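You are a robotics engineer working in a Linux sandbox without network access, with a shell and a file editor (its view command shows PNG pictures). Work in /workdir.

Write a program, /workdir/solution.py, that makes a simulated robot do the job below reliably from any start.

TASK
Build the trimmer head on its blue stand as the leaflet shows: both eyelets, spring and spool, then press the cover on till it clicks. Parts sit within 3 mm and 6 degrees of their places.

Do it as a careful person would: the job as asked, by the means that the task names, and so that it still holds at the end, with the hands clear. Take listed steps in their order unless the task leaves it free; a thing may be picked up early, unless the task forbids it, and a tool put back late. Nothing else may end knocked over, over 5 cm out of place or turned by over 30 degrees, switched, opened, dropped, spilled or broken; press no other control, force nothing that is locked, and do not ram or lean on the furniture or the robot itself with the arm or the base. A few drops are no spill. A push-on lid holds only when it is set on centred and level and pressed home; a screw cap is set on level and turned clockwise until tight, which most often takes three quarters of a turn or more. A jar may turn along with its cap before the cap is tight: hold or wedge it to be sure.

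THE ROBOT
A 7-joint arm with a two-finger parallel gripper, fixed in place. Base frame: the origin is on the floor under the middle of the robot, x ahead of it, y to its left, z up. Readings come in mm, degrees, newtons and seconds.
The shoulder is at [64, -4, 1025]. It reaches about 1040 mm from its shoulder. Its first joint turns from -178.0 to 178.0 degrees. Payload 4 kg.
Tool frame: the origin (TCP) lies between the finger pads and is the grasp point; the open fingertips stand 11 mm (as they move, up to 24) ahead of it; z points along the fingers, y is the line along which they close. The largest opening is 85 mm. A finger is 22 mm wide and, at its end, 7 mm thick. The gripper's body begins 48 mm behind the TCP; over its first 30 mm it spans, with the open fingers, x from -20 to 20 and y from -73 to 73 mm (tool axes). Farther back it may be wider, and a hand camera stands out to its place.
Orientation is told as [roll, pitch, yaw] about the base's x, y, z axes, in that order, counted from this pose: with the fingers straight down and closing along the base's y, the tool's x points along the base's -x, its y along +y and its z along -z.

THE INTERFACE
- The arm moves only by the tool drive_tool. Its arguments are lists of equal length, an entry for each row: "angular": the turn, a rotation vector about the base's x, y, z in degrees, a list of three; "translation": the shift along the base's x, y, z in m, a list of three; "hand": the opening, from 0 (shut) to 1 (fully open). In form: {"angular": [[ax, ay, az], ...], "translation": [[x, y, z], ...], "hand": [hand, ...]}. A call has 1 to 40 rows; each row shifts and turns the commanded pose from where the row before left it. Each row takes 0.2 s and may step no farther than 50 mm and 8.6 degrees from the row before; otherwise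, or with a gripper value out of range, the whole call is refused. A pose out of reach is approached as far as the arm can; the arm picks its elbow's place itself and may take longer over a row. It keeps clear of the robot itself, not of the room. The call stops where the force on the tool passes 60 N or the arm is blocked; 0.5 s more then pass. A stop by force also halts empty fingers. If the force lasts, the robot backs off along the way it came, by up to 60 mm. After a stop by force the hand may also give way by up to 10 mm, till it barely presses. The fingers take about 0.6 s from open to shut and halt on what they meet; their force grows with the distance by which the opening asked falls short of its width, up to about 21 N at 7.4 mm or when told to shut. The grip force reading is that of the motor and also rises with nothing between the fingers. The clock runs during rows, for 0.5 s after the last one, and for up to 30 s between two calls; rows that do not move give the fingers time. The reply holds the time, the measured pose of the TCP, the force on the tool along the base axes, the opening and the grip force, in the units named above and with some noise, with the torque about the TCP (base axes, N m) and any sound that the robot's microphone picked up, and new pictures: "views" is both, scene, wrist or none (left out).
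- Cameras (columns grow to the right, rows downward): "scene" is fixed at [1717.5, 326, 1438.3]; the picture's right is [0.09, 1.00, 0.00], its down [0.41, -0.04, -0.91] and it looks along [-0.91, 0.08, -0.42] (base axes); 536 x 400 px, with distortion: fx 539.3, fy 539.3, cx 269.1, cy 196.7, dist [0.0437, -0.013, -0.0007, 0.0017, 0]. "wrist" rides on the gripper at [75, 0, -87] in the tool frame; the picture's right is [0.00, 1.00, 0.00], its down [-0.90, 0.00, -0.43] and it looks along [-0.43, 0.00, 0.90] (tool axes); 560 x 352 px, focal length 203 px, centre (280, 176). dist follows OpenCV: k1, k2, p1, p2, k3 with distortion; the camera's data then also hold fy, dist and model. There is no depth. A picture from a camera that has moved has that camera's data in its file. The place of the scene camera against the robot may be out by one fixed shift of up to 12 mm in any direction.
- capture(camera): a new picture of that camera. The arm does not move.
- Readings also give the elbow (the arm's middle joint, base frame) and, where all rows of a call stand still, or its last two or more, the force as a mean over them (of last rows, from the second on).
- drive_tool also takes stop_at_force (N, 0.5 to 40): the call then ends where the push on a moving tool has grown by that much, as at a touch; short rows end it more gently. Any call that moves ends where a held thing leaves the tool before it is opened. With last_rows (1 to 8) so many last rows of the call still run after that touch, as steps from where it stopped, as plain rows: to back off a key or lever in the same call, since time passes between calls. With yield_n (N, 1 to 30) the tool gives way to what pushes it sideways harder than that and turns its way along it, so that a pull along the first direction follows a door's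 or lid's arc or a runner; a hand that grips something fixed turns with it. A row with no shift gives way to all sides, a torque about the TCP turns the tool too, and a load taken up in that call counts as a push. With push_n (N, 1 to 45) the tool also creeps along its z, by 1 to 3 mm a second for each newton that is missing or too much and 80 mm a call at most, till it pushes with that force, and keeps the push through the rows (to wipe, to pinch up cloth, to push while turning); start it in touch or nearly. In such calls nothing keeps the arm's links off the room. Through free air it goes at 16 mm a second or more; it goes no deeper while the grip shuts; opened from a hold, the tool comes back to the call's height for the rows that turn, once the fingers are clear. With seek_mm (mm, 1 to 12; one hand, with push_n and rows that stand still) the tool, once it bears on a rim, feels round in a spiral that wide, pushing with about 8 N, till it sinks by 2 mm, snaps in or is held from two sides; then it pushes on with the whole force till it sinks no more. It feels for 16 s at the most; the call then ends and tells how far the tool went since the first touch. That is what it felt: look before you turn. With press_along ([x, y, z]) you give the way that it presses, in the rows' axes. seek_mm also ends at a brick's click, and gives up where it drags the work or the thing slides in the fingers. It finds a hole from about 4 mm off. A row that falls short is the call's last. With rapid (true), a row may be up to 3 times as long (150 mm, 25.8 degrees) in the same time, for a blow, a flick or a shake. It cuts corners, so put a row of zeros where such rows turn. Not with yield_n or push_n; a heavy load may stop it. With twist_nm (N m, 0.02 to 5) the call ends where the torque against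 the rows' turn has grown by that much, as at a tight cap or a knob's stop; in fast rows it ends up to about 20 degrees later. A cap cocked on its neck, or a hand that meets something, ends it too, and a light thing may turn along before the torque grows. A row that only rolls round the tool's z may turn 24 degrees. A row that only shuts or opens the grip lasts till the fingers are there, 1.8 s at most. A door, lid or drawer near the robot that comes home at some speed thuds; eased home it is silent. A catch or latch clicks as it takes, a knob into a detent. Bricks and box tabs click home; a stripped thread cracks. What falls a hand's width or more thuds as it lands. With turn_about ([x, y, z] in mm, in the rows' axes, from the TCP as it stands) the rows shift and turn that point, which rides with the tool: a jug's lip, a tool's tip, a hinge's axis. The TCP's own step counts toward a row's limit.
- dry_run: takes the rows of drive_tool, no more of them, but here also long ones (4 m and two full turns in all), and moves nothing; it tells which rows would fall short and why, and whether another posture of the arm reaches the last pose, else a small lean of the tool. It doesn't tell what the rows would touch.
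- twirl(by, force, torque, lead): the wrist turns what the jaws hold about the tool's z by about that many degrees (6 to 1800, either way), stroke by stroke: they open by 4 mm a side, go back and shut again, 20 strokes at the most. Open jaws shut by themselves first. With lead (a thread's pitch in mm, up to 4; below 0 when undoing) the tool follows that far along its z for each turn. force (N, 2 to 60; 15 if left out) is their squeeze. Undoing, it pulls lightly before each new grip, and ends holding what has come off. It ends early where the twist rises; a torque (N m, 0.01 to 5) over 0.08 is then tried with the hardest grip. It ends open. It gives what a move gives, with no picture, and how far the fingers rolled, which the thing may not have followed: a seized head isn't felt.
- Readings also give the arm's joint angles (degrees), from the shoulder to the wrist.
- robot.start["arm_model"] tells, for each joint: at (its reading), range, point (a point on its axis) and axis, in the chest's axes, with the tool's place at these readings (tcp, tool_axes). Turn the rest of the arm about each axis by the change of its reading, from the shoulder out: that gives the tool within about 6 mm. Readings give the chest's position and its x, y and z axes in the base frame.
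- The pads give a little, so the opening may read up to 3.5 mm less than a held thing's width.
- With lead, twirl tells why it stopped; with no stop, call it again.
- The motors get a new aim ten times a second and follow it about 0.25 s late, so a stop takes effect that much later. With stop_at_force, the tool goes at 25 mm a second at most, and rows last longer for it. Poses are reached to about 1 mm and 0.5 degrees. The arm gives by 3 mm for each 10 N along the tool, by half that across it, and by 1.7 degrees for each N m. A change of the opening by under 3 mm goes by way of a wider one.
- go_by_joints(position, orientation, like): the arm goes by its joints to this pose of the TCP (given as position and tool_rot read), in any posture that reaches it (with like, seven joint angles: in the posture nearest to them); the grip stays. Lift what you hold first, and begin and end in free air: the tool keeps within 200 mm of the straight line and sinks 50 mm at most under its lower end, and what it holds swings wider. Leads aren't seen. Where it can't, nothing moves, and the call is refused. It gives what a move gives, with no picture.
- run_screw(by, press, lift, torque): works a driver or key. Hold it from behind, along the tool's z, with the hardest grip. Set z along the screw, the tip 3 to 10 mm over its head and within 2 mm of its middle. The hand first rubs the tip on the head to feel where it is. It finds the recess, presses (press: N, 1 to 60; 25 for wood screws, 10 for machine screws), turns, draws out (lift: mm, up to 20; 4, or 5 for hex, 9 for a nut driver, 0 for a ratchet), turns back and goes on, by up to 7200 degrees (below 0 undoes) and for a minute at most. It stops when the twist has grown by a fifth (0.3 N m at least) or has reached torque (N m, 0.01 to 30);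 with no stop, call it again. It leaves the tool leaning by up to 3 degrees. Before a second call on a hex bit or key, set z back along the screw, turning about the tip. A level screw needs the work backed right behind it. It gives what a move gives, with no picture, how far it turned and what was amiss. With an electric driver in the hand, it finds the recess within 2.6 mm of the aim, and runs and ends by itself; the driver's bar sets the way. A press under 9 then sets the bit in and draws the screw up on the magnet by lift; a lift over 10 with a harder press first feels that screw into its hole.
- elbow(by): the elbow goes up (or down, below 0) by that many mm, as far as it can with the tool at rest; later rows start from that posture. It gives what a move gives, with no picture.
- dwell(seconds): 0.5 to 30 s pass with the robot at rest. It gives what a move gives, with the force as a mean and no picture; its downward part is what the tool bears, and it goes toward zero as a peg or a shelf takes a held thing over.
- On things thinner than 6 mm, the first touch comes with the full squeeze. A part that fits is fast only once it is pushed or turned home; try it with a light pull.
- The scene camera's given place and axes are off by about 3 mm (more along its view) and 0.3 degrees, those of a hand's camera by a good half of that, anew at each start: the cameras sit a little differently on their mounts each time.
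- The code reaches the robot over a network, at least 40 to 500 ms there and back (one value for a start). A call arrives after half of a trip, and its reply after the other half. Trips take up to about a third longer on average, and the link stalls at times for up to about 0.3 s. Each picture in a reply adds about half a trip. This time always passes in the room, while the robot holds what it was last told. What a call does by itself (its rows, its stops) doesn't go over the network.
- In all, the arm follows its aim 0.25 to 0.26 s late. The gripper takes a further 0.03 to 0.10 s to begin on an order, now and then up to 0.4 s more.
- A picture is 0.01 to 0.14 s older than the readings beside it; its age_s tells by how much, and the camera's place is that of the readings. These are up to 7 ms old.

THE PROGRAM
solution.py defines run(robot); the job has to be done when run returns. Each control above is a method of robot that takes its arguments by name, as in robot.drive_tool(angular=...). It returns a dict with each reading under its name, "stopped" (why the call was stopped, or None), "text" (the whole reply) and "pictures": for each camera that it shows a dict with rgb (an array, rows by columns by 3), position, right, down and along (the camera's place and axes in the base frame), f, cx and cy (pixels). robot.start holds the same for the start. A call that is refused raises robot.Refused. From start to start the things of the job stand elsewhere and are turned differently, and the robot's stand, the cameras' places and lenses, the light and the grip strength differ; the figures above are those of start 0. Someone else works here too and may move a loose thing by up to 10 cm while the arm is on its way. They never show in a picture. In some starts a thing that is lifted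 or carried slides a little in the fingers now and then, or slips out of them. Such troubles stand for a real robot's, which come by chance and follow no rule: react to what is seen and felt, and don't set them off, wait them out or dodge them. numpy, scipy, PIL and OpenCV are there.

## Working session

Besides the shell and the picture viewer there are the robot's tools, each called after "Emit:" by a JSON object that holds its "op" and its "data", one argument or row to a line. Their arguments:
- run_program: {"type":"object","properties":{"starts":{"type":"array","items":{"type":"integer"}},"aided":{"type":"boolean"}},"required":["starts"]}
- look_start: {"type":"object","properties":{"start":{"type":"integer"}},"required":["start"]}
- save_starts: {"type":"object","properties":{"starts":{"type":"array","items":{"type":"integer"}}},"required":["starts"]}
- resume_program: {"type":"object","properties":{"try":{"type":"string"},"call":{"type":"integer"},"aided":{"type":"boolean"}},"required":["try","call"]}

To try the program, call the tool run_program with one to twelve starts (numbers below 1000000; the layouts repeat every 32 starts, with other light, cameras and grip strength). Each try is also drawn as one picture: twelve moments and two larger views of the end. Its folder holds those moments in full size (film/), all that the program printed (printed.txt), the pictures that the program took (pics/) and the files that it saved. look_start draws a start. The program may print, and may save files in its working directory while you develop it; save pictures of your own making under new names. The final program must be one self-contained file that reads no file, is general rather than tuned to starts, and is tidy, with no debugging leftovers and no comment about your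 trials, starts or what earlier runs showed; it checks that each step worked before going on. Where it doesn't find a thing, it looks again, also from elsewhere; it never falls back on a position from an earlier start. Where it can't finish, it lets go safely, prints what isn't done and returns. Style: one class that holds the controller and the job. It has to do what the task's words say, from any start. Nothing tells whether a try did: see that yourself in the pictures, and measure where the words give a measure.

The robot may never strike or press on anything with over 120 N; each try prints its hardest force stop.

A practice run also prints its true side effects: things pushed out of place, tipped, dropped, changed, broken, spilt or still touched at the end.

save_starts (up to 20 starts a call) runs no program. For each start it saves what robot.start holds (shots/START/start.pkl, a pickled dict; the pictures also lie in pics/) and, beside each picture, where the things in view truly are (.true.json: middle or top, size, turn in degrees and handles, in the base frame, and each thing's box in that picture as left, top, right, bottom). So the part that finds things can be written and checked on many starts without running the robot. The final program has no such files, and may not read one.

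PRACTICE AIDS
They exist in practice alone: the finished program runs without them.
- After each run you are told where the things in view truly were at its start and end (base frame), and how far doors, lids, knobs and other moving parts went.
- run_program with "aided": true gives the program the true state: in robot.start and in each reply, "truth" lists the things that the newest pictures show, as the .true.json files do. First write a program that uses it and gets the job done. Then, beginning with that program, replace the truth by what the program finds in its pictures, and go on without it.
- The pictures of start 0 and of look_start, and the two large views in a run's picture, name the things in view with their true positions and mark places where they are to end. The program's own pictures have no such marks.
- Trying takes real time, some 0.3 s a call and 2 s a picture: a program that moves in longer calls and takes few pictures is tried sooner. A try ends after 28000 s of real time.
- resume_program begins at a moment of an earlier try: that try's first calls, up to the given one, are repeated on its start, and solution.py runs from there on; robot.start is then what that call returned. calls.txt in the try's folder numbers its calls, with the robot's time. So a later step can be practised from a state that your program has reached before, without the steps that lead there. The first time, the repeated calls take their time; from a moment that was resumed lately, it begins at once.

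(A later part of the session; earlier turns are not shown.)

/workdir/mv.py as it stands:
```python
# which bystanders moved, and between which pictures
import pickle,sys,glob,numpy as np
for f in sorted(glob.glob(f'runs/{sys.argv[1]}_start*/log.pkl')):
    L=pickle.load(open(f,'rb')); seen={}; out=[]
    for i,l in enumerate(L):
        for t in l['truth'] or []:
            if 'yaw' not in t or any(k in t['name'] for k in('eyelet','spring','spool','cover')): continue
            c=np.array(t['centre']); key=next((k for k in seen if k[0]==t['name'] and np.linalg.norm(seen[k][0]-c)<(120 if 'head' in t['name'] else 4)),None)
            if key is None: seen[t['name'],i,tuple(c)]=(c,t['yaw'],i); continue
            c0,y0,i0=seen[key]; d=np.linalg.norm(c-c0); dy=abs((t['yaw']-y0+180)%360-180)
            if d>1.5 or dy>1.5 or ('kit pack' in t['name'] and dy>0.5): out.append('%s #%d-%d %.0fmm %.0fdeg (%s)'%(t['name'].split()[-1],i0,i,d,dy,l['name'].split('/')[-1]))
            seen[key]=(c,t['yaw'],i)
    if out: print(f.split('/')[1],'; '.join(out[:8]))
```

Emit:
{"op": "run_program", "data": {
  "starts": [168,162,133,105,129,171,204,228,142,202,163,173],
  "aided": true
}}

```text
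start 168: the program ran to its end; ended at 592 s after 316 calls; force stops 0; side effects: none; picture: runs/025_start168/film.png
truly, at the start (base frame, mm): trimmer head stand middle [440.0, 422.0, 846.0], turned 135.0 degrees; line eyelet middle [646.0, 199.0, 813.0], turned 118.0 degrees; line eyelet middle [342.0, 379.0, 809.0], turned -115.0 degrees; feed spring middle [615.0, 73.0, 815.0], turned -23.0 degrees; line spool middle [578.0, 229.0, 835.0], turned -39.0 degrees; head cover middle [749.0, -9.0, 818.0], turned -52.0 degrees; trimmer head leaflet middle [170.0, 613.0, 933.0], turned -48.0 degrees
truly, at the end (base frame, mm): trimmer head stand middle [440.0, 422.0, 846.0], turned 135.0 degrees; line eyelet middle [477.0, 385.0, 873.0], turned 135.0 degrees; line spool middle [440.0, 423.0, 881.0], turned -24.0 degrees; head cover middle [440.0, 422.0, 885.0], turned -45.0 degrees; trimmer head leaflet middle [170.0, 613.0, 933.0], turned -48.0 degrees; file handle middle [678.0, 451.0, 814.0], turned -48.0 degrees; filing kit lid middle [692.0, 406.0, 826.0], turned to -0.0 degrees (shut 0.0, open 120.0); tuning screwdriver middle [354.0, 751.0, 803.0], turned -50.0 degrees; filing kit pack middle [693.0, 406.0, 808.0], turned -47.0 degrees; round file middle [729.0, 430.0, 812.0], turned 133.0 degrees; round file middle [735.0, 435.0, 812.0], turned 133.0 degrees; flat file middle [745.0, 436.0, 817.0], turned -47.0 degrees; left guide roller middle [745.0, 386.0, 809.0], turned to -36000.0 degrees (shut -36000.0, open 36000.0); depth gauge middle [732.0, 358.0, 805.0], turned -45.0 degrees; roller guide middle [754.0, 376.0, 808.0], turned -47.0 degrees; combination wrench middle [398.0, 825.0, 807.0], turned -39.0 degrees
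truly, parts that move: filing kit lid turns from 0 (shut) to 120 (open) degrees: -0 at the start, -0 to -0 on the way, -0 at the end; left guide roller turns from -36000 (shut) to 36000 (open) degrees: -36000 at the start, -36000 to -36000 on the way, -36000 at the end; right guide roller turns from -36000 (shut) to 36000 (open) degrees: -36000 at the start, -36000 to -36000 on the way, -36000 at the end
 done 5 calls 316 pics 65 real 719 j3 44 F 3

start 162: the program ran to its end; ended at 510 s after 287 calls; force stops 0; side effects: none; picture: runs/025_start162/film.png
truly, at the start (base frame, mm): trimmer head stand middle [454.0, 398.0, 846.0], turned -139.0 degrees; line eyelet middle [520.0, 481.0, 809.0], turned 75.0 degrees; line eyelet middle [728.0, 293.0, 809.0], turned -66.0 degrees; feed spring middle [630.0, 201.0, 815.0], turned 71.0 degrees; line spool middle [612.0, 290.0, 835.0], turned -47.0 degrees; head cover middle [720.0, 170.0, 824.0], turned -47.0 degrees; blue head parts tray middle [649.0, 214.0, 810.0], turned -47.0 degrees; filing kit lid middle [728.0, 441.0, 826.0], turned to -0.0 degrees (shut 0.0, open 120.0); filing kit pack middle [728.0, 442.0, 808.0], turned -47.0 degrees; depth gauge middle [767.0, 393.0, 805.0], turned -45.0 degrees; file handle middle [714.0, 486.0, 814.0], turned -48.0 degrees; left guide roller middle [780.0, 421.0, 809.0], turned to -36000.0 degrees (shut -36000.0, open 36000.0); roller guide middle [789.0, 411.0, 808.0], turned -47.0 degrees; round file middle [765.0, 465.0, 812.0], turned 133.0 degrees; right guide roller middle [799.0, 401.0, 809.0], turned to -36000.0 degrees (shut -36000.0, open 36000.0); round file middle [770.0, 471.0, 812.0], turned 133.0 degrees
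truly, at the end (base frame, mm): trimmer head stand middle [415.0, 432.0, 846.0], turned -139.0 degrees; line eyelet middle [454.0, 466.0, 873.0], turned 41.0 degrees; line spool middle [414.0, 433.0, 881.0], turned -98.0 degrees; head cover middle [415.0, 432.0, 885.0], turned -140.0 degrees; filing kit lid middle [728.0, 441.0, 826.0], turned to -0.0 degrees (shut 0.0, open 120.0); blue head parts tray middle [649.0, 214.0, 810.0], turned -47.0 degrees; file handle middle [714.0, 486.0, 814.0], turned -48.0 degrees; filing kit pack middle [728.0, 442.0, 808.0], turned -47.0 degrees; depth gauge middle [767.0, 393.0, 805.0], turned -45.0 degrees; round file middle [765.0, 465.0, 812.0], turned 133.0 degrees; round file middle [770.0, 471.0, 812.0], turned 133.0 degrees; flat file middle [780.0, 472.0, 817.0], turned -47.0 degrees; left guide roller middle [780.0, 421.0, 809.0], turned to -36000.0 degrees (shut -36000.0, open 36000.0); roller guide middle [789.0, 411.0, 808.0], turned -47.0 degrees; right guide roller middle [799.0, 401.0, 809.0], turned to -36000.0 degrees (shut -36000.0, open 36000.0); trimmer head leaflet middle [245.0, 668.0, 933.0], turned -47.0 degrees
truly, parts that move: filing kit lid turns from 0 (shut) to 120 (open) degrees: -0 at the start, -0 to -0 on the way, -0 at the end; left guide roller turns from -36000 (shut) to 36000 (open) degrees: -36000 at the start, -36000 to -36000 on the way, -36000 at the end; right guide roller turns from -36000 (shut) to 36000 (open) degrees: -36000 at the start, -36000 to -36000 on the way, -36000 at the end
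 done 5 calls 286 pics 59 real 667 j3 54 F 3

start 133: the program ran to its end; ended at 505 s after 266 calls; force stops 0; side effects: none; picture: runs/025_start133/film.png
truly, at the start (base frame, mm): trimmer head stand middle [561.0, 307.0, 846.0], turned 138.0 degrees; line eyelet middle [617.0, 207.0, 809.0], turned -173.0 degrees; feed spring middle [921.0, 48.0, 811.0], turned -66.0 degrees; line spool middle [722.0, 115.0, 835.0], turned -77.0 degrees; head cover middle [815.0, -6.0, 823.0], turned -35.0 degrees
truly, at the end (base frame, mm): trimmer head stand middle [561.0, 307.0, 846.0], turned 138.0 degrees; line eyelet middle [600.0, 272.0, 873.0], turned -42.0 degrees; line spool middle [561.0, 306.0, 881.0], turned -58.0 degrees; head cover middle [561.0, 307.0, 885.0], turned -40.0 degrees; filing kit lid middle [799.0, 300.0, 826.0], turned to -0.0 degrees (shut 0.0, open 120.0); file handle middle [784.0, 345.0, 814.0], turned -48.0 degrees; filing kit pack middle [799.0, 300.0, 808.0], turned -47.0 degrees; depth gauge middle [838.0, 252.0, 805.0], turned -45.0 degrees; blue head parts tray middle [736.0, 57.0, 810.0], turned -45.0 degrees; round file middle [835.0, 324.0, 812.0], turned 133.0 degrees; round file middle [841.0, 329.0, 812.0], turned 133.0 degrees; left guide roller middle [851.0, 280.0, 809.0], turned to -36000.0 degrees (shut -36000.0, open 36000.0); flat file middle [851.0, 330.0, 817.0], turned -47.0 degrees; roller guide middle [860.0, 270.0, 808.0], turned -47.0 degrees; right guide roller middle [870.0, 259.0, 809.0], turned to -36000.0 degrees (shut -36000.0, open 36000.0); flange nut middle [909.0, 131.0, 804.0], turned -45.0 degrees
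truly, parts that move: filing kit lid turns from 0 (shut) to 120 (open) degrees: -0 at the start, -0 to -0 on the way, -0 at the end; left guide roller turns from -36000 (shut) to 36000 (open) degrees: -36000 at the start, -36000 to -36000 on the way, -36000 at the end; right guide roller turns from -36000 (shut) to 36000 (open) degrees: -36000 at the start, -36000 to -36000 on the way, -36000 at the end
 done 5 calls 265 pics 52 real 631 j3 54 F 4

start 105: the program ran to its end; ended at 481 s after 265 calls; force stops 0; side effects: none; picture: runs/025_start105/film.png
truly, at the start (base frame, mm): trimmer head stand middle [469.0, 419.0, 846.0], turned 7.0 degrees; line eyelet middle [502.0, 216.0, 809.0], turned -69.0 degrees; line eyelet middle [564.0, 226.0, 813.0], turned 77.0 degrees; feed spring middle [706.0, 85.0, 815.0], turned 166.0 degrees; line spool middle [620.0, 285.0, 835.0], turned 56.0 degrees; head cover middle [825.0, 131.0, 821.0], turned 44.0 degrees
truly, at the end (base frame, mm): trimmer head stand middle [469.0, 419.0, 846.0], turned 7.0 degrees; line eyelet middle [520.0, 426.0, 873.0], turned -173.0 degrees; line spool middle [469.0, 419.0, 881.0], turned 79.0 degrees; head cover middle [469.0, 419.0, 885.0], turned 7.0 degrees; filing kit lid middle [728.0, 441.0, 826.0], turned to -0.0 degrees (shut 0.0, open 120.0); file handle middle [714.0, 486.0, 814.0], turned -48.0 degrees; filing kit pack middle [728.0, 442.0, 808.0], turned -47.0 degrees; blue head parts tray middle [678.0, 207.0, 810.0], turned -42.0 degrees; depth gauge middle [767.0, 393.0, 805.0], turned -45.0 degrees; round file middle [765.0, 465.0, 812.0], turned 133.0 degrees; round file middle [770.0, 471.0, 812.0], turned 133.0 degrees; left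 guide roller middle [780.0, 421.0, 809.0], turned to -36000.0 degrees (shut -36000.0, open 36000.0); flat file middle [780.0, 472.0, 817.0], turned -47.0 degrees; roller guide middle [789.0, 411.0, 808.0], turned -47.0 degrees; right guide roller middle [799.0, 401.0, 809.0], turned to -36000.0 degrees (shut -36000.0, open 36000.0); flange nut middle [838.0, 273.0, 804.0], turned -45.0 degrees
truly, parts that move: filing kit lid turns from 0 (shut) to 120 (open) degrees: -0 at the start, -0 to -0 on the way, -0 at the end; left guide roller turns from -36000 (shut) to 36000 (open) degrees: -36000 at the start, -36000 to -36000 on the way, -36000 at the end; right guide roller turns from -36000 (shut) to 36000 (open) degrees: -36000 at the start, -36000 to -36000 on the way, -36000 at the end
 done 5 calls 264 pics 52 real 628 j3 47 F 4

start 129: the program ran to its end; ended at 461 s after 272 calls; force stops 0; side effects: none; picture: runs/025_start129/film.png
truly, at the start (base frame, mm): trimmer head stand middle [371.0, 366.0, 846.0], turned 34.0 degrees; line eyelet middle [530.0, 99.0, 809.0], turned -83.0 degrees; line eyelet middle [622.0, 70.0, 813.0], turned 40.0 degrees; feed spring middle [424.0, 214.0, 811.0], turned 103.0 degrees; line spool middle [530.0, 225.0, 835.0], turned -35.0 degrees; head cover middle [735.0, 158.0, 822.0], turned 107.0 degrees; blue head parts tray middle [605.0, 202.0, 810.0], turned -45.0 degrees
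truly, at the end (base frame, mm): trimmer head stand middle [371.0, 366.0, 846.0], turned 34.0 degrees; line eyelet middle [328.0, 336.0, 873.0], turned 34.0 degrees; line eyelet middle [414.0, 394.0, 873.0], turned -146.0 degrees; line spool middle [370.0, 365.0, 881.0], turned -16.0 degrees; head cover middle [371.0, 366.0, 885.0], turned -147.0 degrees; trimmer head leaflet middle [126.0, 687.0, 933.0], turned -37.0 degrees; file handle middle [643.0, 486.0, 814.0], turned -48.0 degrees; filing kit lid middle [657.0, 441.0, 826.0], turned to -0.0 degrees (shut 0.0, open 120.0); filing kit pack middle [658.0, 441.0, 808.0], turned -48.0 degrees; round file middle [694.0, 465.0, 812.0], turned 133.0 degrees; round file middle [700.0, 470.0, 812.0], turned 132.0 degrees; flat file middle [710.0, 471.0, 817.0], turned -48.0 degrees; blue head parts tray middle [604.0, 201.0, 810.0], turned -45.0 degrees; depth gauge middle [697.0, 393.0, 805.0], turned -45.0 degrees; tuning screwdriver middle [319.0, 786.0, 803.0], turned -50.0 degrees; roller guide middle [719.0, 411.0, 808.0], turned -48.0 degrees
truly, parts that move: filing kit lid turns from 0 (shut) to 120 (open) degrees: -0 at the start, -0 to -0 on the way, -0 at the end; left guide roller turns from -36000 (shut) to 36000 (open) degrees: -36000 at the start, -36000 to -36000 on the way, -36000 at the end; right guide roller turns from -36000 (shut) to 36000 (open) degrees: -36000 at the start, -36000 to -36000 on the way, -36000 at the end
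 done 5 calls 271 pics 53 real 633 j3 58 F 4

start 171: the program ran to its end; ended at 442 s after 259 calls; force stops 0; side effects: none; picture: runs/025_start171/film.png
truly, at the start (base frame, mm): trimmer head stand middle [530.0, 426.0, 846.0], turned -127.0 degrees; line eyelet middle [561.0, 248.0, 809.0], turned 24.0 degrees; line eyelet middle [652.0, 340.0, 809.0], turned -62.0 degrees; feed spring middle [616.0, 317.0, 811.0], turned 45.0 degrees; line spool middle [731.0, 218.0, 835.0], turned -134.0 degrees; head cover middle [807.0, 118.0, 823.0], turned -26.0 degrees; blue head parts tray middle [746.0, 202.0, 810.0], turned -45.0 degrees
truly, at the end (base frame, mm): trimmer head stand middle [530.0, 426.0, 846.0], turned -127.0 degrees; line eyelet middle [561.0, 468.0, 873.0], turned -127.0 degrees; line spool middle [530.0, 426.0, 881.0], turned -111.0 degrees; head cover middle [530.0, 426.0, 885.0], turned 54.0 degrees; filing kit lid middle [798.0, 441.0, 826.0], turned to -0.0 degrees (shut 0.0, open 120.0); file handle middle [784.0, 486.0, 814.0], turned -48.0 degrees; filing kit pack middle [799.0, 442.0, 808.0], turned -47.0 degrees; round file middle [835.0, 465.0, 812.0], turned 133.0 degrees; round file middle [841.0, 471.0, 812.0], turned 133.0 degrees; depth gauge middle [838.0, 393.0, 805.0], turned -45.0 degrees; flat file middle [851.0, 472.0, 817.0], turned -47.0 degrees; left guide roller middle [851.0, 421.0, 809.0], turned to -36000.0 degrees (shut -36000.0, open 36000.0); blue head parts tray middle [746.0, 201.0, 810.0], turned -45.0 degrees; roller guide middle [860.0, 411.0, 808.0], turned -47.0 degrees; right guide roller middle [870.0, 401.0, 809.0], turned to -36000.0 degrees (shut -36000.0, open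 36000.0); trimmer head leaflet middle [292.0, 644.0, 933.0], turned -47.0 degrees
truly, parts that move: filing kit lid turns from 0 (shut) to 120 (open) degrees: -0 at the start, -0 to -0 on the way, -0 at the end; left guide roller turns from -36000 (shut) to 36000 (open) degrees: -36000 at the start, -36000 to -36000 on the way, -36000 at the end; right guide roller turns from -36000 (shut) to 36000 (open) degrees: -36000 at the start, -36000 to -36000 on the way, -36000 at the end
 done 5 calls 258 pics 52 real 610 j3 46 F 7

start 204: the program ran to its end; ended at 564 s after 309 calls; force stops 0; side effects: none; picture: runs/025_start204/film.png
truly, at the start (base frame, mm): trimmer head stand middle [456.0, 377.0, 846.0], turned -44.0 degrees; line eyelet middle [601.0, 317.0, 813.0], turned -31.0 degrees; line eyelet middle [828.0, 220.0, 809.0], turned 121.0 degrees; feed spring middle [666.0, 90.0, 815.0], turned -29.0 degrees; line spool middle [640.0, 259.0, 835.0], turned 127.0 degrees; head cover middle [731.0, 151.0, 824.0], turned -46.0 degrees
truly, at the end (base frame, mm): trimmer head stand middle [456.0, 377.0, 846.0], turned -44.0 degrees; line eyelet middle [493.0, 341.0, 873.0], turned 136.0 degrees; line eyelet middle [419.0, 413.0, 873.0], turned 136.0 degrees; line spool middle [456.0, 378.0, 881.0], turned 143.0 degrees; head cover middle [456.0, 377.0, 885.0], turned -44.0 degrees; blue head parts tray middle [660.0, 193.0, 810.0], turned -46.0 degrees; filing kit lid middle [728.0, 441.0, 826.0], turned to -0.0 degrees (shut 0.0, open 120.0); filing kit pack middle [728.0, 442.0, 808.0], turned -47.0 degrees; file handle middle [714.0, 486.0, 814.0], turned -48.0 degrees; depth gauge middle [767.0, 393.0, 805.0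], turned -45.0 degrees; round file middle [765.0, 465.0, 812.0], turned 133.0 degrees; left guide roller middle [780.0, 421.0, 809.0], turned to -36000.0 degrees (shut -36000.0, open 36000.0); round file middle [770.0, 471.0, 812.0], turned 133.0 degrees; roller guide middle [789.0, 411.0, 808.0], turned -47.0 degrees; flat file middle [780.0, 472.0, 817.0], turned -47.0 degrees; right guide roller middle [799.0, 401.0, 809.0], turned to -36000.0 degrees (shut -36000.0, open 36000.0)
truly, parts that move: filing kit lid turns from 0 (shut) to 120 (open) degrees: -0 at the start, -0 to -0 on the way, -0 at the end; left guide roller turns from -36000 (shut) to 36000 (open) degrees: -36000 at the start, -36000 to -36000 on the way, -36000 at the end; right guide roller turns from -36000 (shut) to 36000 (open) degrees: -36000 at the start, -36000 to -36000 on the way, -36000 at the end
 done 5 calls 308 pics 59 real 688 j3 52 F 4

start 228: the program ran to its end; ended at 574 s after 308 calls; force stops 0; side effects: none; picture: runs/025_start228/film.png
truly, at the start (base frame, mm): trimmer head stand middle [479.0, 294.0, 846.0], turned 63.0 degrees; line eyelet middle [636.0, 270.0, 809.0], turned 89.0 degrees; line eyelet middle [650.0, 55.0, 813.0], turned -18.0 degrees; feed spring middle [543.0, 202.0, 811.0], turned 65.0 degrees; line spool middle [693.0, 169.0, 835.0], turned 82.0 degrees; head cover middle [835.0, -12.0, 821.0], turned 93.0 degrees; blue head parts tray middle [711.0, 96.0, 810.0], turned -45.0 degrees
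truly, at the end (base frame, mm): trimmer head stand middle [479.0, 294.0, 846.0], turned 63.0 degrees; line eyelet middle [455.0, 248.0, 873.0], turned -117.0 degrees; line spool middle [479.0, 294.0, 881.0], turned 105.0 degrees; head cover middle [479.0, 294.0, 885.0], turned 63.0 degrees; file handle middle [749.0, 380.0, 814.0], turned -48.0 degrees; filing kit lid middle [763.0, 335.0, 826.0], turned to -0.0 degrees (shut 0.0, open 120.0); filing kit pack middle [764.0, 335.0, 808.0], turned -47.0 degrees; round file middle [800.0, 359.0, 812.0], turned 133.0 degrees; round file middle [806.0, 365.0, 812.0], turned 133.0 degrees; flat file middle [816.0, 365.0, 817.0], turned -47.0 degrees; depth gauge middle [802.0, 287.0, 805.0], turned -45.0 degrees; left guide roller middle [815.0, 315.0, 809.0], turned to -36000.0 degrees (shut -36000.0, open 36000.0); roller guide middle [825.0, 305.0, 808.0], turned -47.0 degrees; right guide roller middle [834.0, 295.0, 809.0], turned to -36000.0 degrees (shut -36000.0, open 36000.0); blue head parts tray middle [711.0, 96.0, 810.0], turned -45.0 degrees; trimmer head leaflet middle [248.0, 566.0, 933.0], turned -37.0 degrees
truly, parts that move: filing kit lid turns from 0 (shut) to 120 (open) degrees: -0 at the start, -0 to -0 on the way, -0 at the end; left guide roller turns from -36000 (shut) to 36000 (open) degrees: -36000 at the start, -36000 to -36000 on the way, -36000 at the end; right guide roller turns from -36000 (shut) to 36000 (open) degrees: -36000 at the start, -36000 to -36000 on the way, -36000 at the end
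Setback: the spool slipped out of the fingers. done 5 calls 307 pics 64 real 687 j3 47 F 4

start 142: the program ran to its end; ended at 584 s after 286 calls; force stops 0; side effects: none; picture: runs/025_start142/film.png
truly, at the start (base frame, mm): trimmer head stand middle [510.0, 237.0, 846.0], turned -38.0 degrees; line eyelet middle [662.0, 218.0, 809.0], turned 101.0 degrees; line eyelet middle [599.0, -23.0, 809.0], turned 74.0 degrees; feed spring middle [623.0, 187.0, 811.0], turned -95.0 degrees; line spool middle [710.0, 84.0, 835.0], turned 83.0 degrees; head cover middle [860.0, 42.0, 820.0], turned -44.0 degrees
truly, at the end (base frame, mm): trimmer head stand middle [510.0, 237.0, 846.0], turned -38.0 degrees; line eyelet middle [550.0, 205.0, 873.0], turned 142.0 degrees; line spool middle [509.0, 237.0, 881.0], turned 101.0 degrees; head cover middle [510.0, 237.0, 885.0], turned -38.0 degrees; file handle middle [749.0, 309.0, 814.0], turned -48.0 degrees; filing kit lid middle [763.0, 264.0, 826.0], turned to -0.0 degrees (shut 0.0, open 120.0); filing kit pack middle [764.0, 265.0, 808.0], turned -47.0 degrees; round file middle [800.0, 289.0, 812.0], turned 133.0 degrees; round file middle [806.0, 294.0, 812.0], turned 133.0 degrees; flat file middle [816.0, 295.0, 817.0], turned -47.0 degrees; depth gauge middle [803.0, 216.0, 805.0], turned -45.0 degrees; roller guide middle [825.0, 234.0, 808.0], turned -47.0 degrees; right guide roller middle [834.0, 224.0, 809.0], turned to -36000.0 degrees (shut -36000.0, open 36000.0); trimmer head leaflet middle [238.0, 507.0, 933.0], turned -39.0 degrees; tuning screwdriver middle [425.0, 609.0, 803.0], turned -50.0 degrees; blue head parts tray middle [721.0, 25.0, 810.0], turned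 -45.0 degrees
truly, parts that move: filing kit lid turns from 0 (shut) to 120 (open) degrees: -0 at the start, -0 to -0 on the way, -0 at the end; right guide roller turns from -36000 (shut) to 36000 (open) degrees: -36000 at the start, -36000 to -36000 on the way, -36000 at the end; left guide roller turns from -36000 (shut) to 36000 (open) degrees: -36000 at the start, -36000 to -36000 on the way, -36000 at the end
 done 5 calls 285 pics 52 real 692 j3 50 F 3

start 202: the program ran to its end; ended at 510 s after 293 calls; force stops 0; side effects: none; picture: runs/025_start202/film.png
truly, at the start (base frame, mm): trimmer head stand middle [485.0, 292.0, 846.0], turned -59.0 degrees; line eyelet middle [410.0, 175.0, 809.0], turned 89.0 degrees; line eyelet middle [681.0, 19.0, 813.0], turned -164.0 degrees; feed spring middle [357.0, 266.0, 811.0], turned 161.0 degrees; line spool middle [668.0, 127.0, 835.0], turned -148.0 degrees; head cover middle [789.0, -46.0, 821.0], turned -70.0 degrees; blue head parts tray middle [675.0, 69.0, 810.0], turned -45.0 degrees
truly, at the end (base frame, mm): trimmer head stand middle [485.0, 292.0, 846.0], turned -59.0 degrees; line eyelet middle [458.0, 336.0, 873.0], turned 121.0 degrees; line eyelet middle [512.0, 248.0, 873.0], turned -59.0 degrees; line spool middle [485.0, 291.0, 881.0], turned -134.0 degrees; head cover middle [485.0, 292.0, 885.0], turned -60.0 degrees; filing kit lid middle [728.0, 300.0, 826.0], turned to -0.0 degrees (shut 0.0, open 120.0); file handle middle [714.0, 345.0, 814.0], turned -48.0 degrees; filing kit pack middle [728.0, 300.0, 808.0], turned -47.0 degrees; blue head parts tray middle [675.0, 69.0, 810.0], turned -45.0 degrees; depth gauge middle [767.0, 252.0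, 805.0], turned -45.0 degrees; round file middle [765.0, 324.0, 812.0], turned 133.0 degrees; round file middle [770.0, 329.0, 812.0], turned 133.0 degrees; left guide roller middle [780.0, 280.0, 809.0], turned to -36000.0 degrees (shut -36000.0, open 36000.0); flat file middle [780.0, 330.0, 817.0], turned -47.0 degrees; roller guide middle [790.0, 269.0, 808.0], turned -47.0 degrees; right guide roller middle [799.0, 259.0, 809.0], turned to -36000.0 degrees (shut -36000.0, open 36000.0)
truly, parts that move: filing kit lid turns from 0 (shut) to 120 (open) degrees: -0 at the start, -0 to -0 on the way, -0 at the end; left guide roller turns from -36000 (shut) to 36000 (open) degrees: -36000 at the start, -36000 to -36000 on the way, -36000 at the end; right guide roller turns from -36000 (shut) to 36000 (open) degrees: -36000 at the start, -36000 to -36000 on the way, -36000 at the end
Setback: the cover slipped out of the fingers. done 5 calls 292 pics 67 real 659 j3 51 F 4

start 163: the program ran to its end; ended at 568 s after 311 calls; force stops 0; side effects: none; picture: runs/025_start163/film.png
truly, at the start (base frame, mm): trimmer head stand middle [525.0, 366.0, 846.0], turned 140.0 degrees; line eyelet middle [897.0, 126.0, 809.0], turned -55.0 degrees; line eyelet middle [690.0, 329.0, 809.0], turned -79.0 degrees; feed spring middle [560.0, 191.0, 815.0], turned -136.0 degrees; line spool middle [701.0, 215.0, 835.0], turned 44.0 degrees; head cover middle [750.0, 29.0, 821.0], turned -112.0 degrees; blue head parts tray middle [702.0, 152.0, 810.0], turned -44.0 degrees
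truly, at the end (base frame, mm): trimmer head stand middle [525.0, 366.0, 846.0], turned 140.0 degrees; line eyelet middle [565.0, 332.0, 873.0], turned -40.0 degrees; line eyelet middle [486.0, 400.0, 873.0], turned -41.0 degrees; line spool middle [525.0, 366.0, 881.0], turned 64.0 degrees; head cover middle [525.0, 366.0, 885.0], turned -41.0 degrees; trimmer head leaflet middle [252.0, 603.0, 933.0], turned -45.0 degrees; file handle middle [749.0, 450.0, 814.0], turned -48.0 degrees; filing kit lid middle [763.0, 406.0, 826.0], turned to -0.0 degrees (shut 0.0, open 120.0); filing kit pack middle [764.0, 406.0, 808.0], turned -48.0 degrees; round file middle [800.0, 430.0, 812.0], turned 133.0 degrees; round file middle [806.0, 435.0, 812.0], turned 132.0 degrees; flat file middle [816.0, 436.0, 817.0], turned -48.0 degrees; depth gauge middle [803.0, 357.0, 805.0], turned -45.0 degrees; left guide roller middle [816.0, 386.0, 809.0], turned to -36000.0 degrees (shut -36000.0, open 36000.0); tuning screwdriver middle [425.0, 750.0, 803.0], turned -50.0 degrees; roller guide middle [825.0, 375.0, 808.0], turned -48.0 degrees
truly, parts that move: filing kit lid turns from 0 (shut) to 120 (open) degrees: -0 at the start, -0 to -0 on the way, -0 at the end; left guide roller turns from -36000 (shut) to 36000 (open) degrees: -36000 at the start, -36000 to -36000 on the way, -36000 at the end; right guide roller turns from -36000 (shut) to 36000 (open) degrees: -36000 at the start, -36000 to -36000 on the way, -36000 at the end
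 done 5 calls 310 pics 59 real 702 j3 53 F 3

start 173: the program ran to its end; ended at 759 s after 413 calls; force stops 0; side effects: none; picture: runs/025_start173/film.png
truly, at the start (base frame, mm): trimmer head stand middle [489.0, 281.0, 846.0], turned -43.0 degrees; line eyelet middle [701.0, 177.0, 809.0], turned 2.0 degrees; line eyelet middle [574.0, 77.0, 813.0], turned -142.0 degrees; feed spring middle [416.0, 225.0, 811.0], turned 53.0 degrees; line spool middle [631.0, 114.0, 835.0], turned -48.0 degrees; head cover middle [802.0, -35.0, 822.0], turned 68.0 degrees; trimmer head leaflet middle [219.0, 538.0, 933.0], turned -50.0 degrees; tuning screwdriver middle [390.0, 644.0, 803.0], turned -50.0 degrees; thick round file middle [216.0, 754.0, 803.0], turned -42.0 degrees
truly, at the end (base frame, mm): trimmer head stand middle [489.0, 281.0, 846.0], turned -43.0 degrees; line eyelet middle [527.0, 246.0, 873.0], turned -43.0 degrees; line spool middle [489.0, 281.0, 881.0], turned -43.0 degrees; head cover middle [489.0, 281.0, 885.0], turned 137.0 degrees; file handle middle [714.0, 345.0, 814.0], turned -48.0 degrees; filing kit lid middle [728.0, 300.0, 826.0], turned to -0.0 degrees (shut 0.0, open 120.0); filing kit pack middle [728.0, 300.0, 808.0], turned -47.0 degrees; round file middle [765.0, 324.0, 812.0], turned 133.0 degrees; round file middle [770.0, 329.0, 812.0], turned 133.0 degrees; flat file middle [780.0, 330.0, 817.0], turned -47.0 degrees; trimmer head leaflet middle [219.0, 538.0, 933.0], turned -50.0 degrees; depth gauge middle [767.0, 252.0, 805.0], turned -45.0 degrees; left guide roller middle [780.0, 280.0, 809.0], turned to -36000.0 degrees (shut -36000.0, open 36000.0); tuning screwdriver middle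 [390.0, 644.0, 803.0], turned -50.0 degrees; roller guide middle [790.0, 269.0, 808.0], turned -47.0 degrees; right guide roller middle [799.0, 259.0, 809.0], turned to -36000.0 degrees (shut -36000.0, open 36000.0)
truly, parts that move: filing kit lid turns from 0 (shut) to 120 (open) degrees: -0 at the start, -0 to -0 on the way, -0 at the end; left guide roller turns from -36000 (shut) to 36000 (open) degrees: -36000 at the start, -36000 to -36000 on the way, -36000 at the end; right guide roller turns from -36000 (shut) to 36000 (open) degrees: -36000 at the start, -36000 to -36000 on the way, -36000 at the end
Setback: the eyelet is no longer where it was. Setback: the spool slipped out of the fingers. Setback: the spool slipped out of the fingers. done 5 calls 412 pics 100 real 897 j3 53 F 3
```

```bash
cd /workdir; grep -H -B1 LOST runs/025*/trace.txt | cut -c1-130; python mv.py 025; grep -h -E "Setback|seated.*False [0-9.]*(0\.4|0\.5)|seated.*True 0\.[45]" runs/025*/trace.txt | cut -c1-110; grep -h -E "(inspect|check_grip|check_housing|is_seated) [a-z]+ sup" runs/02[05]*/trace.txt | awk '{k=$3" "$4; b=int($6*10); h[k" "b]++} END{for(k in h) print k,h[k]}' | sort | awk '{k=$1" "$2; if(k!=p){printf "\n%s:",k;p=k} printf " .%s:%s",$3,$4}'; echo; grep -h " tabs " runs/02[05]*/trace.txt | awk '{print $5}' | sort | head -5
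```

```text
runs/025_start173/trace.txt-  #64 c272 insert
runs/025_start173/trace.txt:  #64 c275 LOST [490.2 279.3 976.9] F [0.3, -0.4, -0.5] w 84.9 
--
runs/025_start173/trace.txt-  #75 c310 insert
runs/025_start173/trace.txt:  #75 c312 LOST [553.1 174.  912.4] F [-0.4, -0.1, -0.5] w 85.3 
--
runs/025_start202/trace.txt-   #48 c221 insert
runs/025_start202/trace.txt:   #48 c223 LOST [786.8 -48.4 966.6] F [0.2, 0.6, 0.0] w 84.9 
--
runs/025_start228/trace.txt-  #39 c189 last spool 0.77 [692.1 167.7 863.9]
runs/025_start228/trace.txt:  #39 c202 LOST [691.9 167.6 902.1] F [-0.2, -0.3, 0.6] w 84.9 
025_start162 stand #4-5 52mm 0deg (inspect)
 #42 c197 seated spring True 0.59 [414.5 429.9 866.7] y40.3 t1.7 ERR [-0.8  0.1 -0.3] yaw 65.3 tilt0
Setback: the eyelet is no longer where it was.
Setback: the spool slipped out of the fingers.
Setback: the spool slipped out of the fingers.
Setback: the cover slipped out of the fingers.
Setback: the spool slipped out of the fingers.

check_grip cover: .7:3 .8:19
check_grip spool: .5:5 .6:16 .7:3
check_housing housing: .6:3 .7:50 .8:47
inspect cover: .1:1 .7:1 .8:23 .9:22
inspect eyelet: .0:2 .1:3 .2:2 .3:4 .8:25 .9:26
inspect housing: .0:2 .1:1 .6:5 .7:7 .8:100 .9:3
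inspect spool: .1:1 .7:16 .8:9
inspect spring: .0:2 .8:1 .9:21
0.34
0.36
0.41
0.45
0.59
```

```bash
cd /workdir && grep -n -A32 -m1 "LOST" runs/025_start173/trace.txt | cut -c1-170; grep -h "seated spring True" runs/02*/trace.txt | awk '{print $6}' | sort | head -4;  grep -h "seated spring False" runs/02*/trace.txt | awk '{print $6}' | sort | tail -3; grep -h "seated eyelet True" runs/02*/trace.txt | awk '{print $6}' | sort | head -3;  grep -h "seated eyelet False" runs/02*/trace.txt | awk '{print $6}' | sort | tail -3; grep -h "seated spool True" runs/02*/trace.txt | awk '{print $6}' | sort | head -3;  grep -h "seated spool False" runs/02*/trace.txt | awk '{print $6}' | sort | tail -3
```

```text
72:  #64 c275 LOST [490.2 279.3 976.9] F [0.3, -0.4, -0.5] w 84.9 
73-Setback: the spool slipped out of the fingers.
74-  #64 c275 survey
75-  #70 c288 survey cover sup 0.77 [801.  -35.9 837.3] y0.0 t0.0 ERR [-1.  -0.9 -2.7] yaw -68.0 tilt4
76-  #70 c288 survey spool sup 0.16 [490.  279.5 923.4] y0.0 t0.0 ERR [-62.  103.5  47.9] yaw 62.0 tilt3
77-  #70 c288 placed spool [552.  176.1 870.9] y0.0 t0.0 ERR [ 0.   0.1 -4.6] yaw 62.0 tilt3
78-  #70 c288 survey housing sup 0.61 [490.1 280.4 881.9] y-42.8 t0.0 ERR [ 1.1 -0.6 -0.1] yaw 0.2 tilt0
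79-   #72 c295 inspect housing sup 0.80 [490.3 280.2 881.9] y-42.6 t0.0 ERR [ 1.3 -0.8 -0.1] yaw 0.4 tilt0
80- #72 c295 seated spool False 0.12 
81-  #74 c301 inspect spool sup 0.78 [553.8 174.  873.9] y0.2 t3.5 ERR [ 0.6 -0.6 -1.6] yaw 62.2 tilt3
82-  #74 c301 take spool slant 0 turn -165 d23 True [553.8 174.  873.9] y0.2 t3.5 ERR [ 0.6 -0.6 -1.6] yaw 62.2 tilt3
83-  #75 c305 last spool 0.83 [553.8 174.  873.9]
84- #75 c310 held w 31.9 [ 0.1  0.  -0.5] [553.9 174.  873.9] y0.2 t3.5 ERR [ 3.6 -4.6 -1.6] yaw 60.2 tilt3
85-  #75 c310 insert
86-  #75 c312 LOST [553.1 174.  912.4] F [-0.4, -0.1, -0.5] w 85.3 
87-Setback: the spool slipped out of the fingers.
88-  #75 c312 survey
89-  #81 c325 survey cover sup 0.78 [801.  -35.9 837.3] y0.0 t0.0 ERR [-1.  -0.9 -2.7] yaw -68.0 tilt4
90-  #81 c325 survey spool sup 0.45 [554.  174.3 862.9] y0.0 t0.0 ERR [  5.   -5.7 -12.6] yaw 60.0 tilt3
91-  #81 c325 placed spool [551.  177.1 870.9] y0.0 t0.0 ERR [ 2.  -2.9 -4.6] yaw 60.0 tilt3
92-  #81 c325 survey housing sup 0.60 [490.3 280.2 881.9] y-42.6 t0.0 ERR [ 1.3 -0.8 -0.1] yaw 0.4 tilt0
93-   #83 c332 inspect housing sup 0.81 [490.2 280.4 881.9] y-42.7 t0.0 ERR [ 1.2 -0.6 -0.1] yaw 0.3 tilt0
94- #83 c332 seated spool False 0.13 
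95-  #85 c338 inspect spool sup 0.78 [551.  177.7 873.9] y-0.0 t3.4 ERR [ 0.8 -1.  -1.5] yaw 60.0 tilt3
96-  #85 c338 take spool slant 0 turn -165 d23 True [551.  177.7 873.9] y-0.0 t3.4 ERR [ 0.8 -1.  -1.5] yaw 60.0 tilt3
97-  #86 c342 last spool 0.83 [551.  177.7 873.9]
98- #86 c346 held w 42.5 [-0.2  0.   0.4] [551.1 177.7 873.9] y-0.0 t3.4 ERR [  0.8  -0.  -39.5] yaw 60.0 tilt3
99-  #86 c346 insert
100-   #87 c349 check_grip spool sup 0.53 [491.  279.8 975.1] y17.3 t0.4 ERR [ 1.1 -0.1 -1.4] yaw 60.3 tilt0
101-  #87 c349 hover w 42.5 [-0.4  1.   2.4] [491.  279.8 975.1] y17.3 t0.4 ERR [ 1.1 -0.1 -1.4] yaw 60.3 tilt0
102-   #87 c349 check_housing housing sup 0.75 [490.2 280.4 881.9] y-42.7 t0.0 ERR [ 1.2 -0.6 -0.1] yaw 0.3 tilt0
103-  #87 c351 stop [489.6 281.1 912.9] F [0.4, 0.7, 0.0] w 42.5 stopped in row 22: the force on the tool changed by as much as was asked; the commanded pose now lies on 
104- #87 c351 release [489.8 280.1 910.5] y17.3 t0.3 ERR [ 0.8 -0.8 -1. ] yaw 60.3 tilt0 F [0.4, 0.7, 0.0] rel [-0.1 -0.5 28.6]
0.59
0.61
0.64
0.65
0.12
0.13
0.14
0.68
0.69
0.69
0.34
0.35
0.36
0.82
0.83
0.84
0.16
0.18
0.20
```

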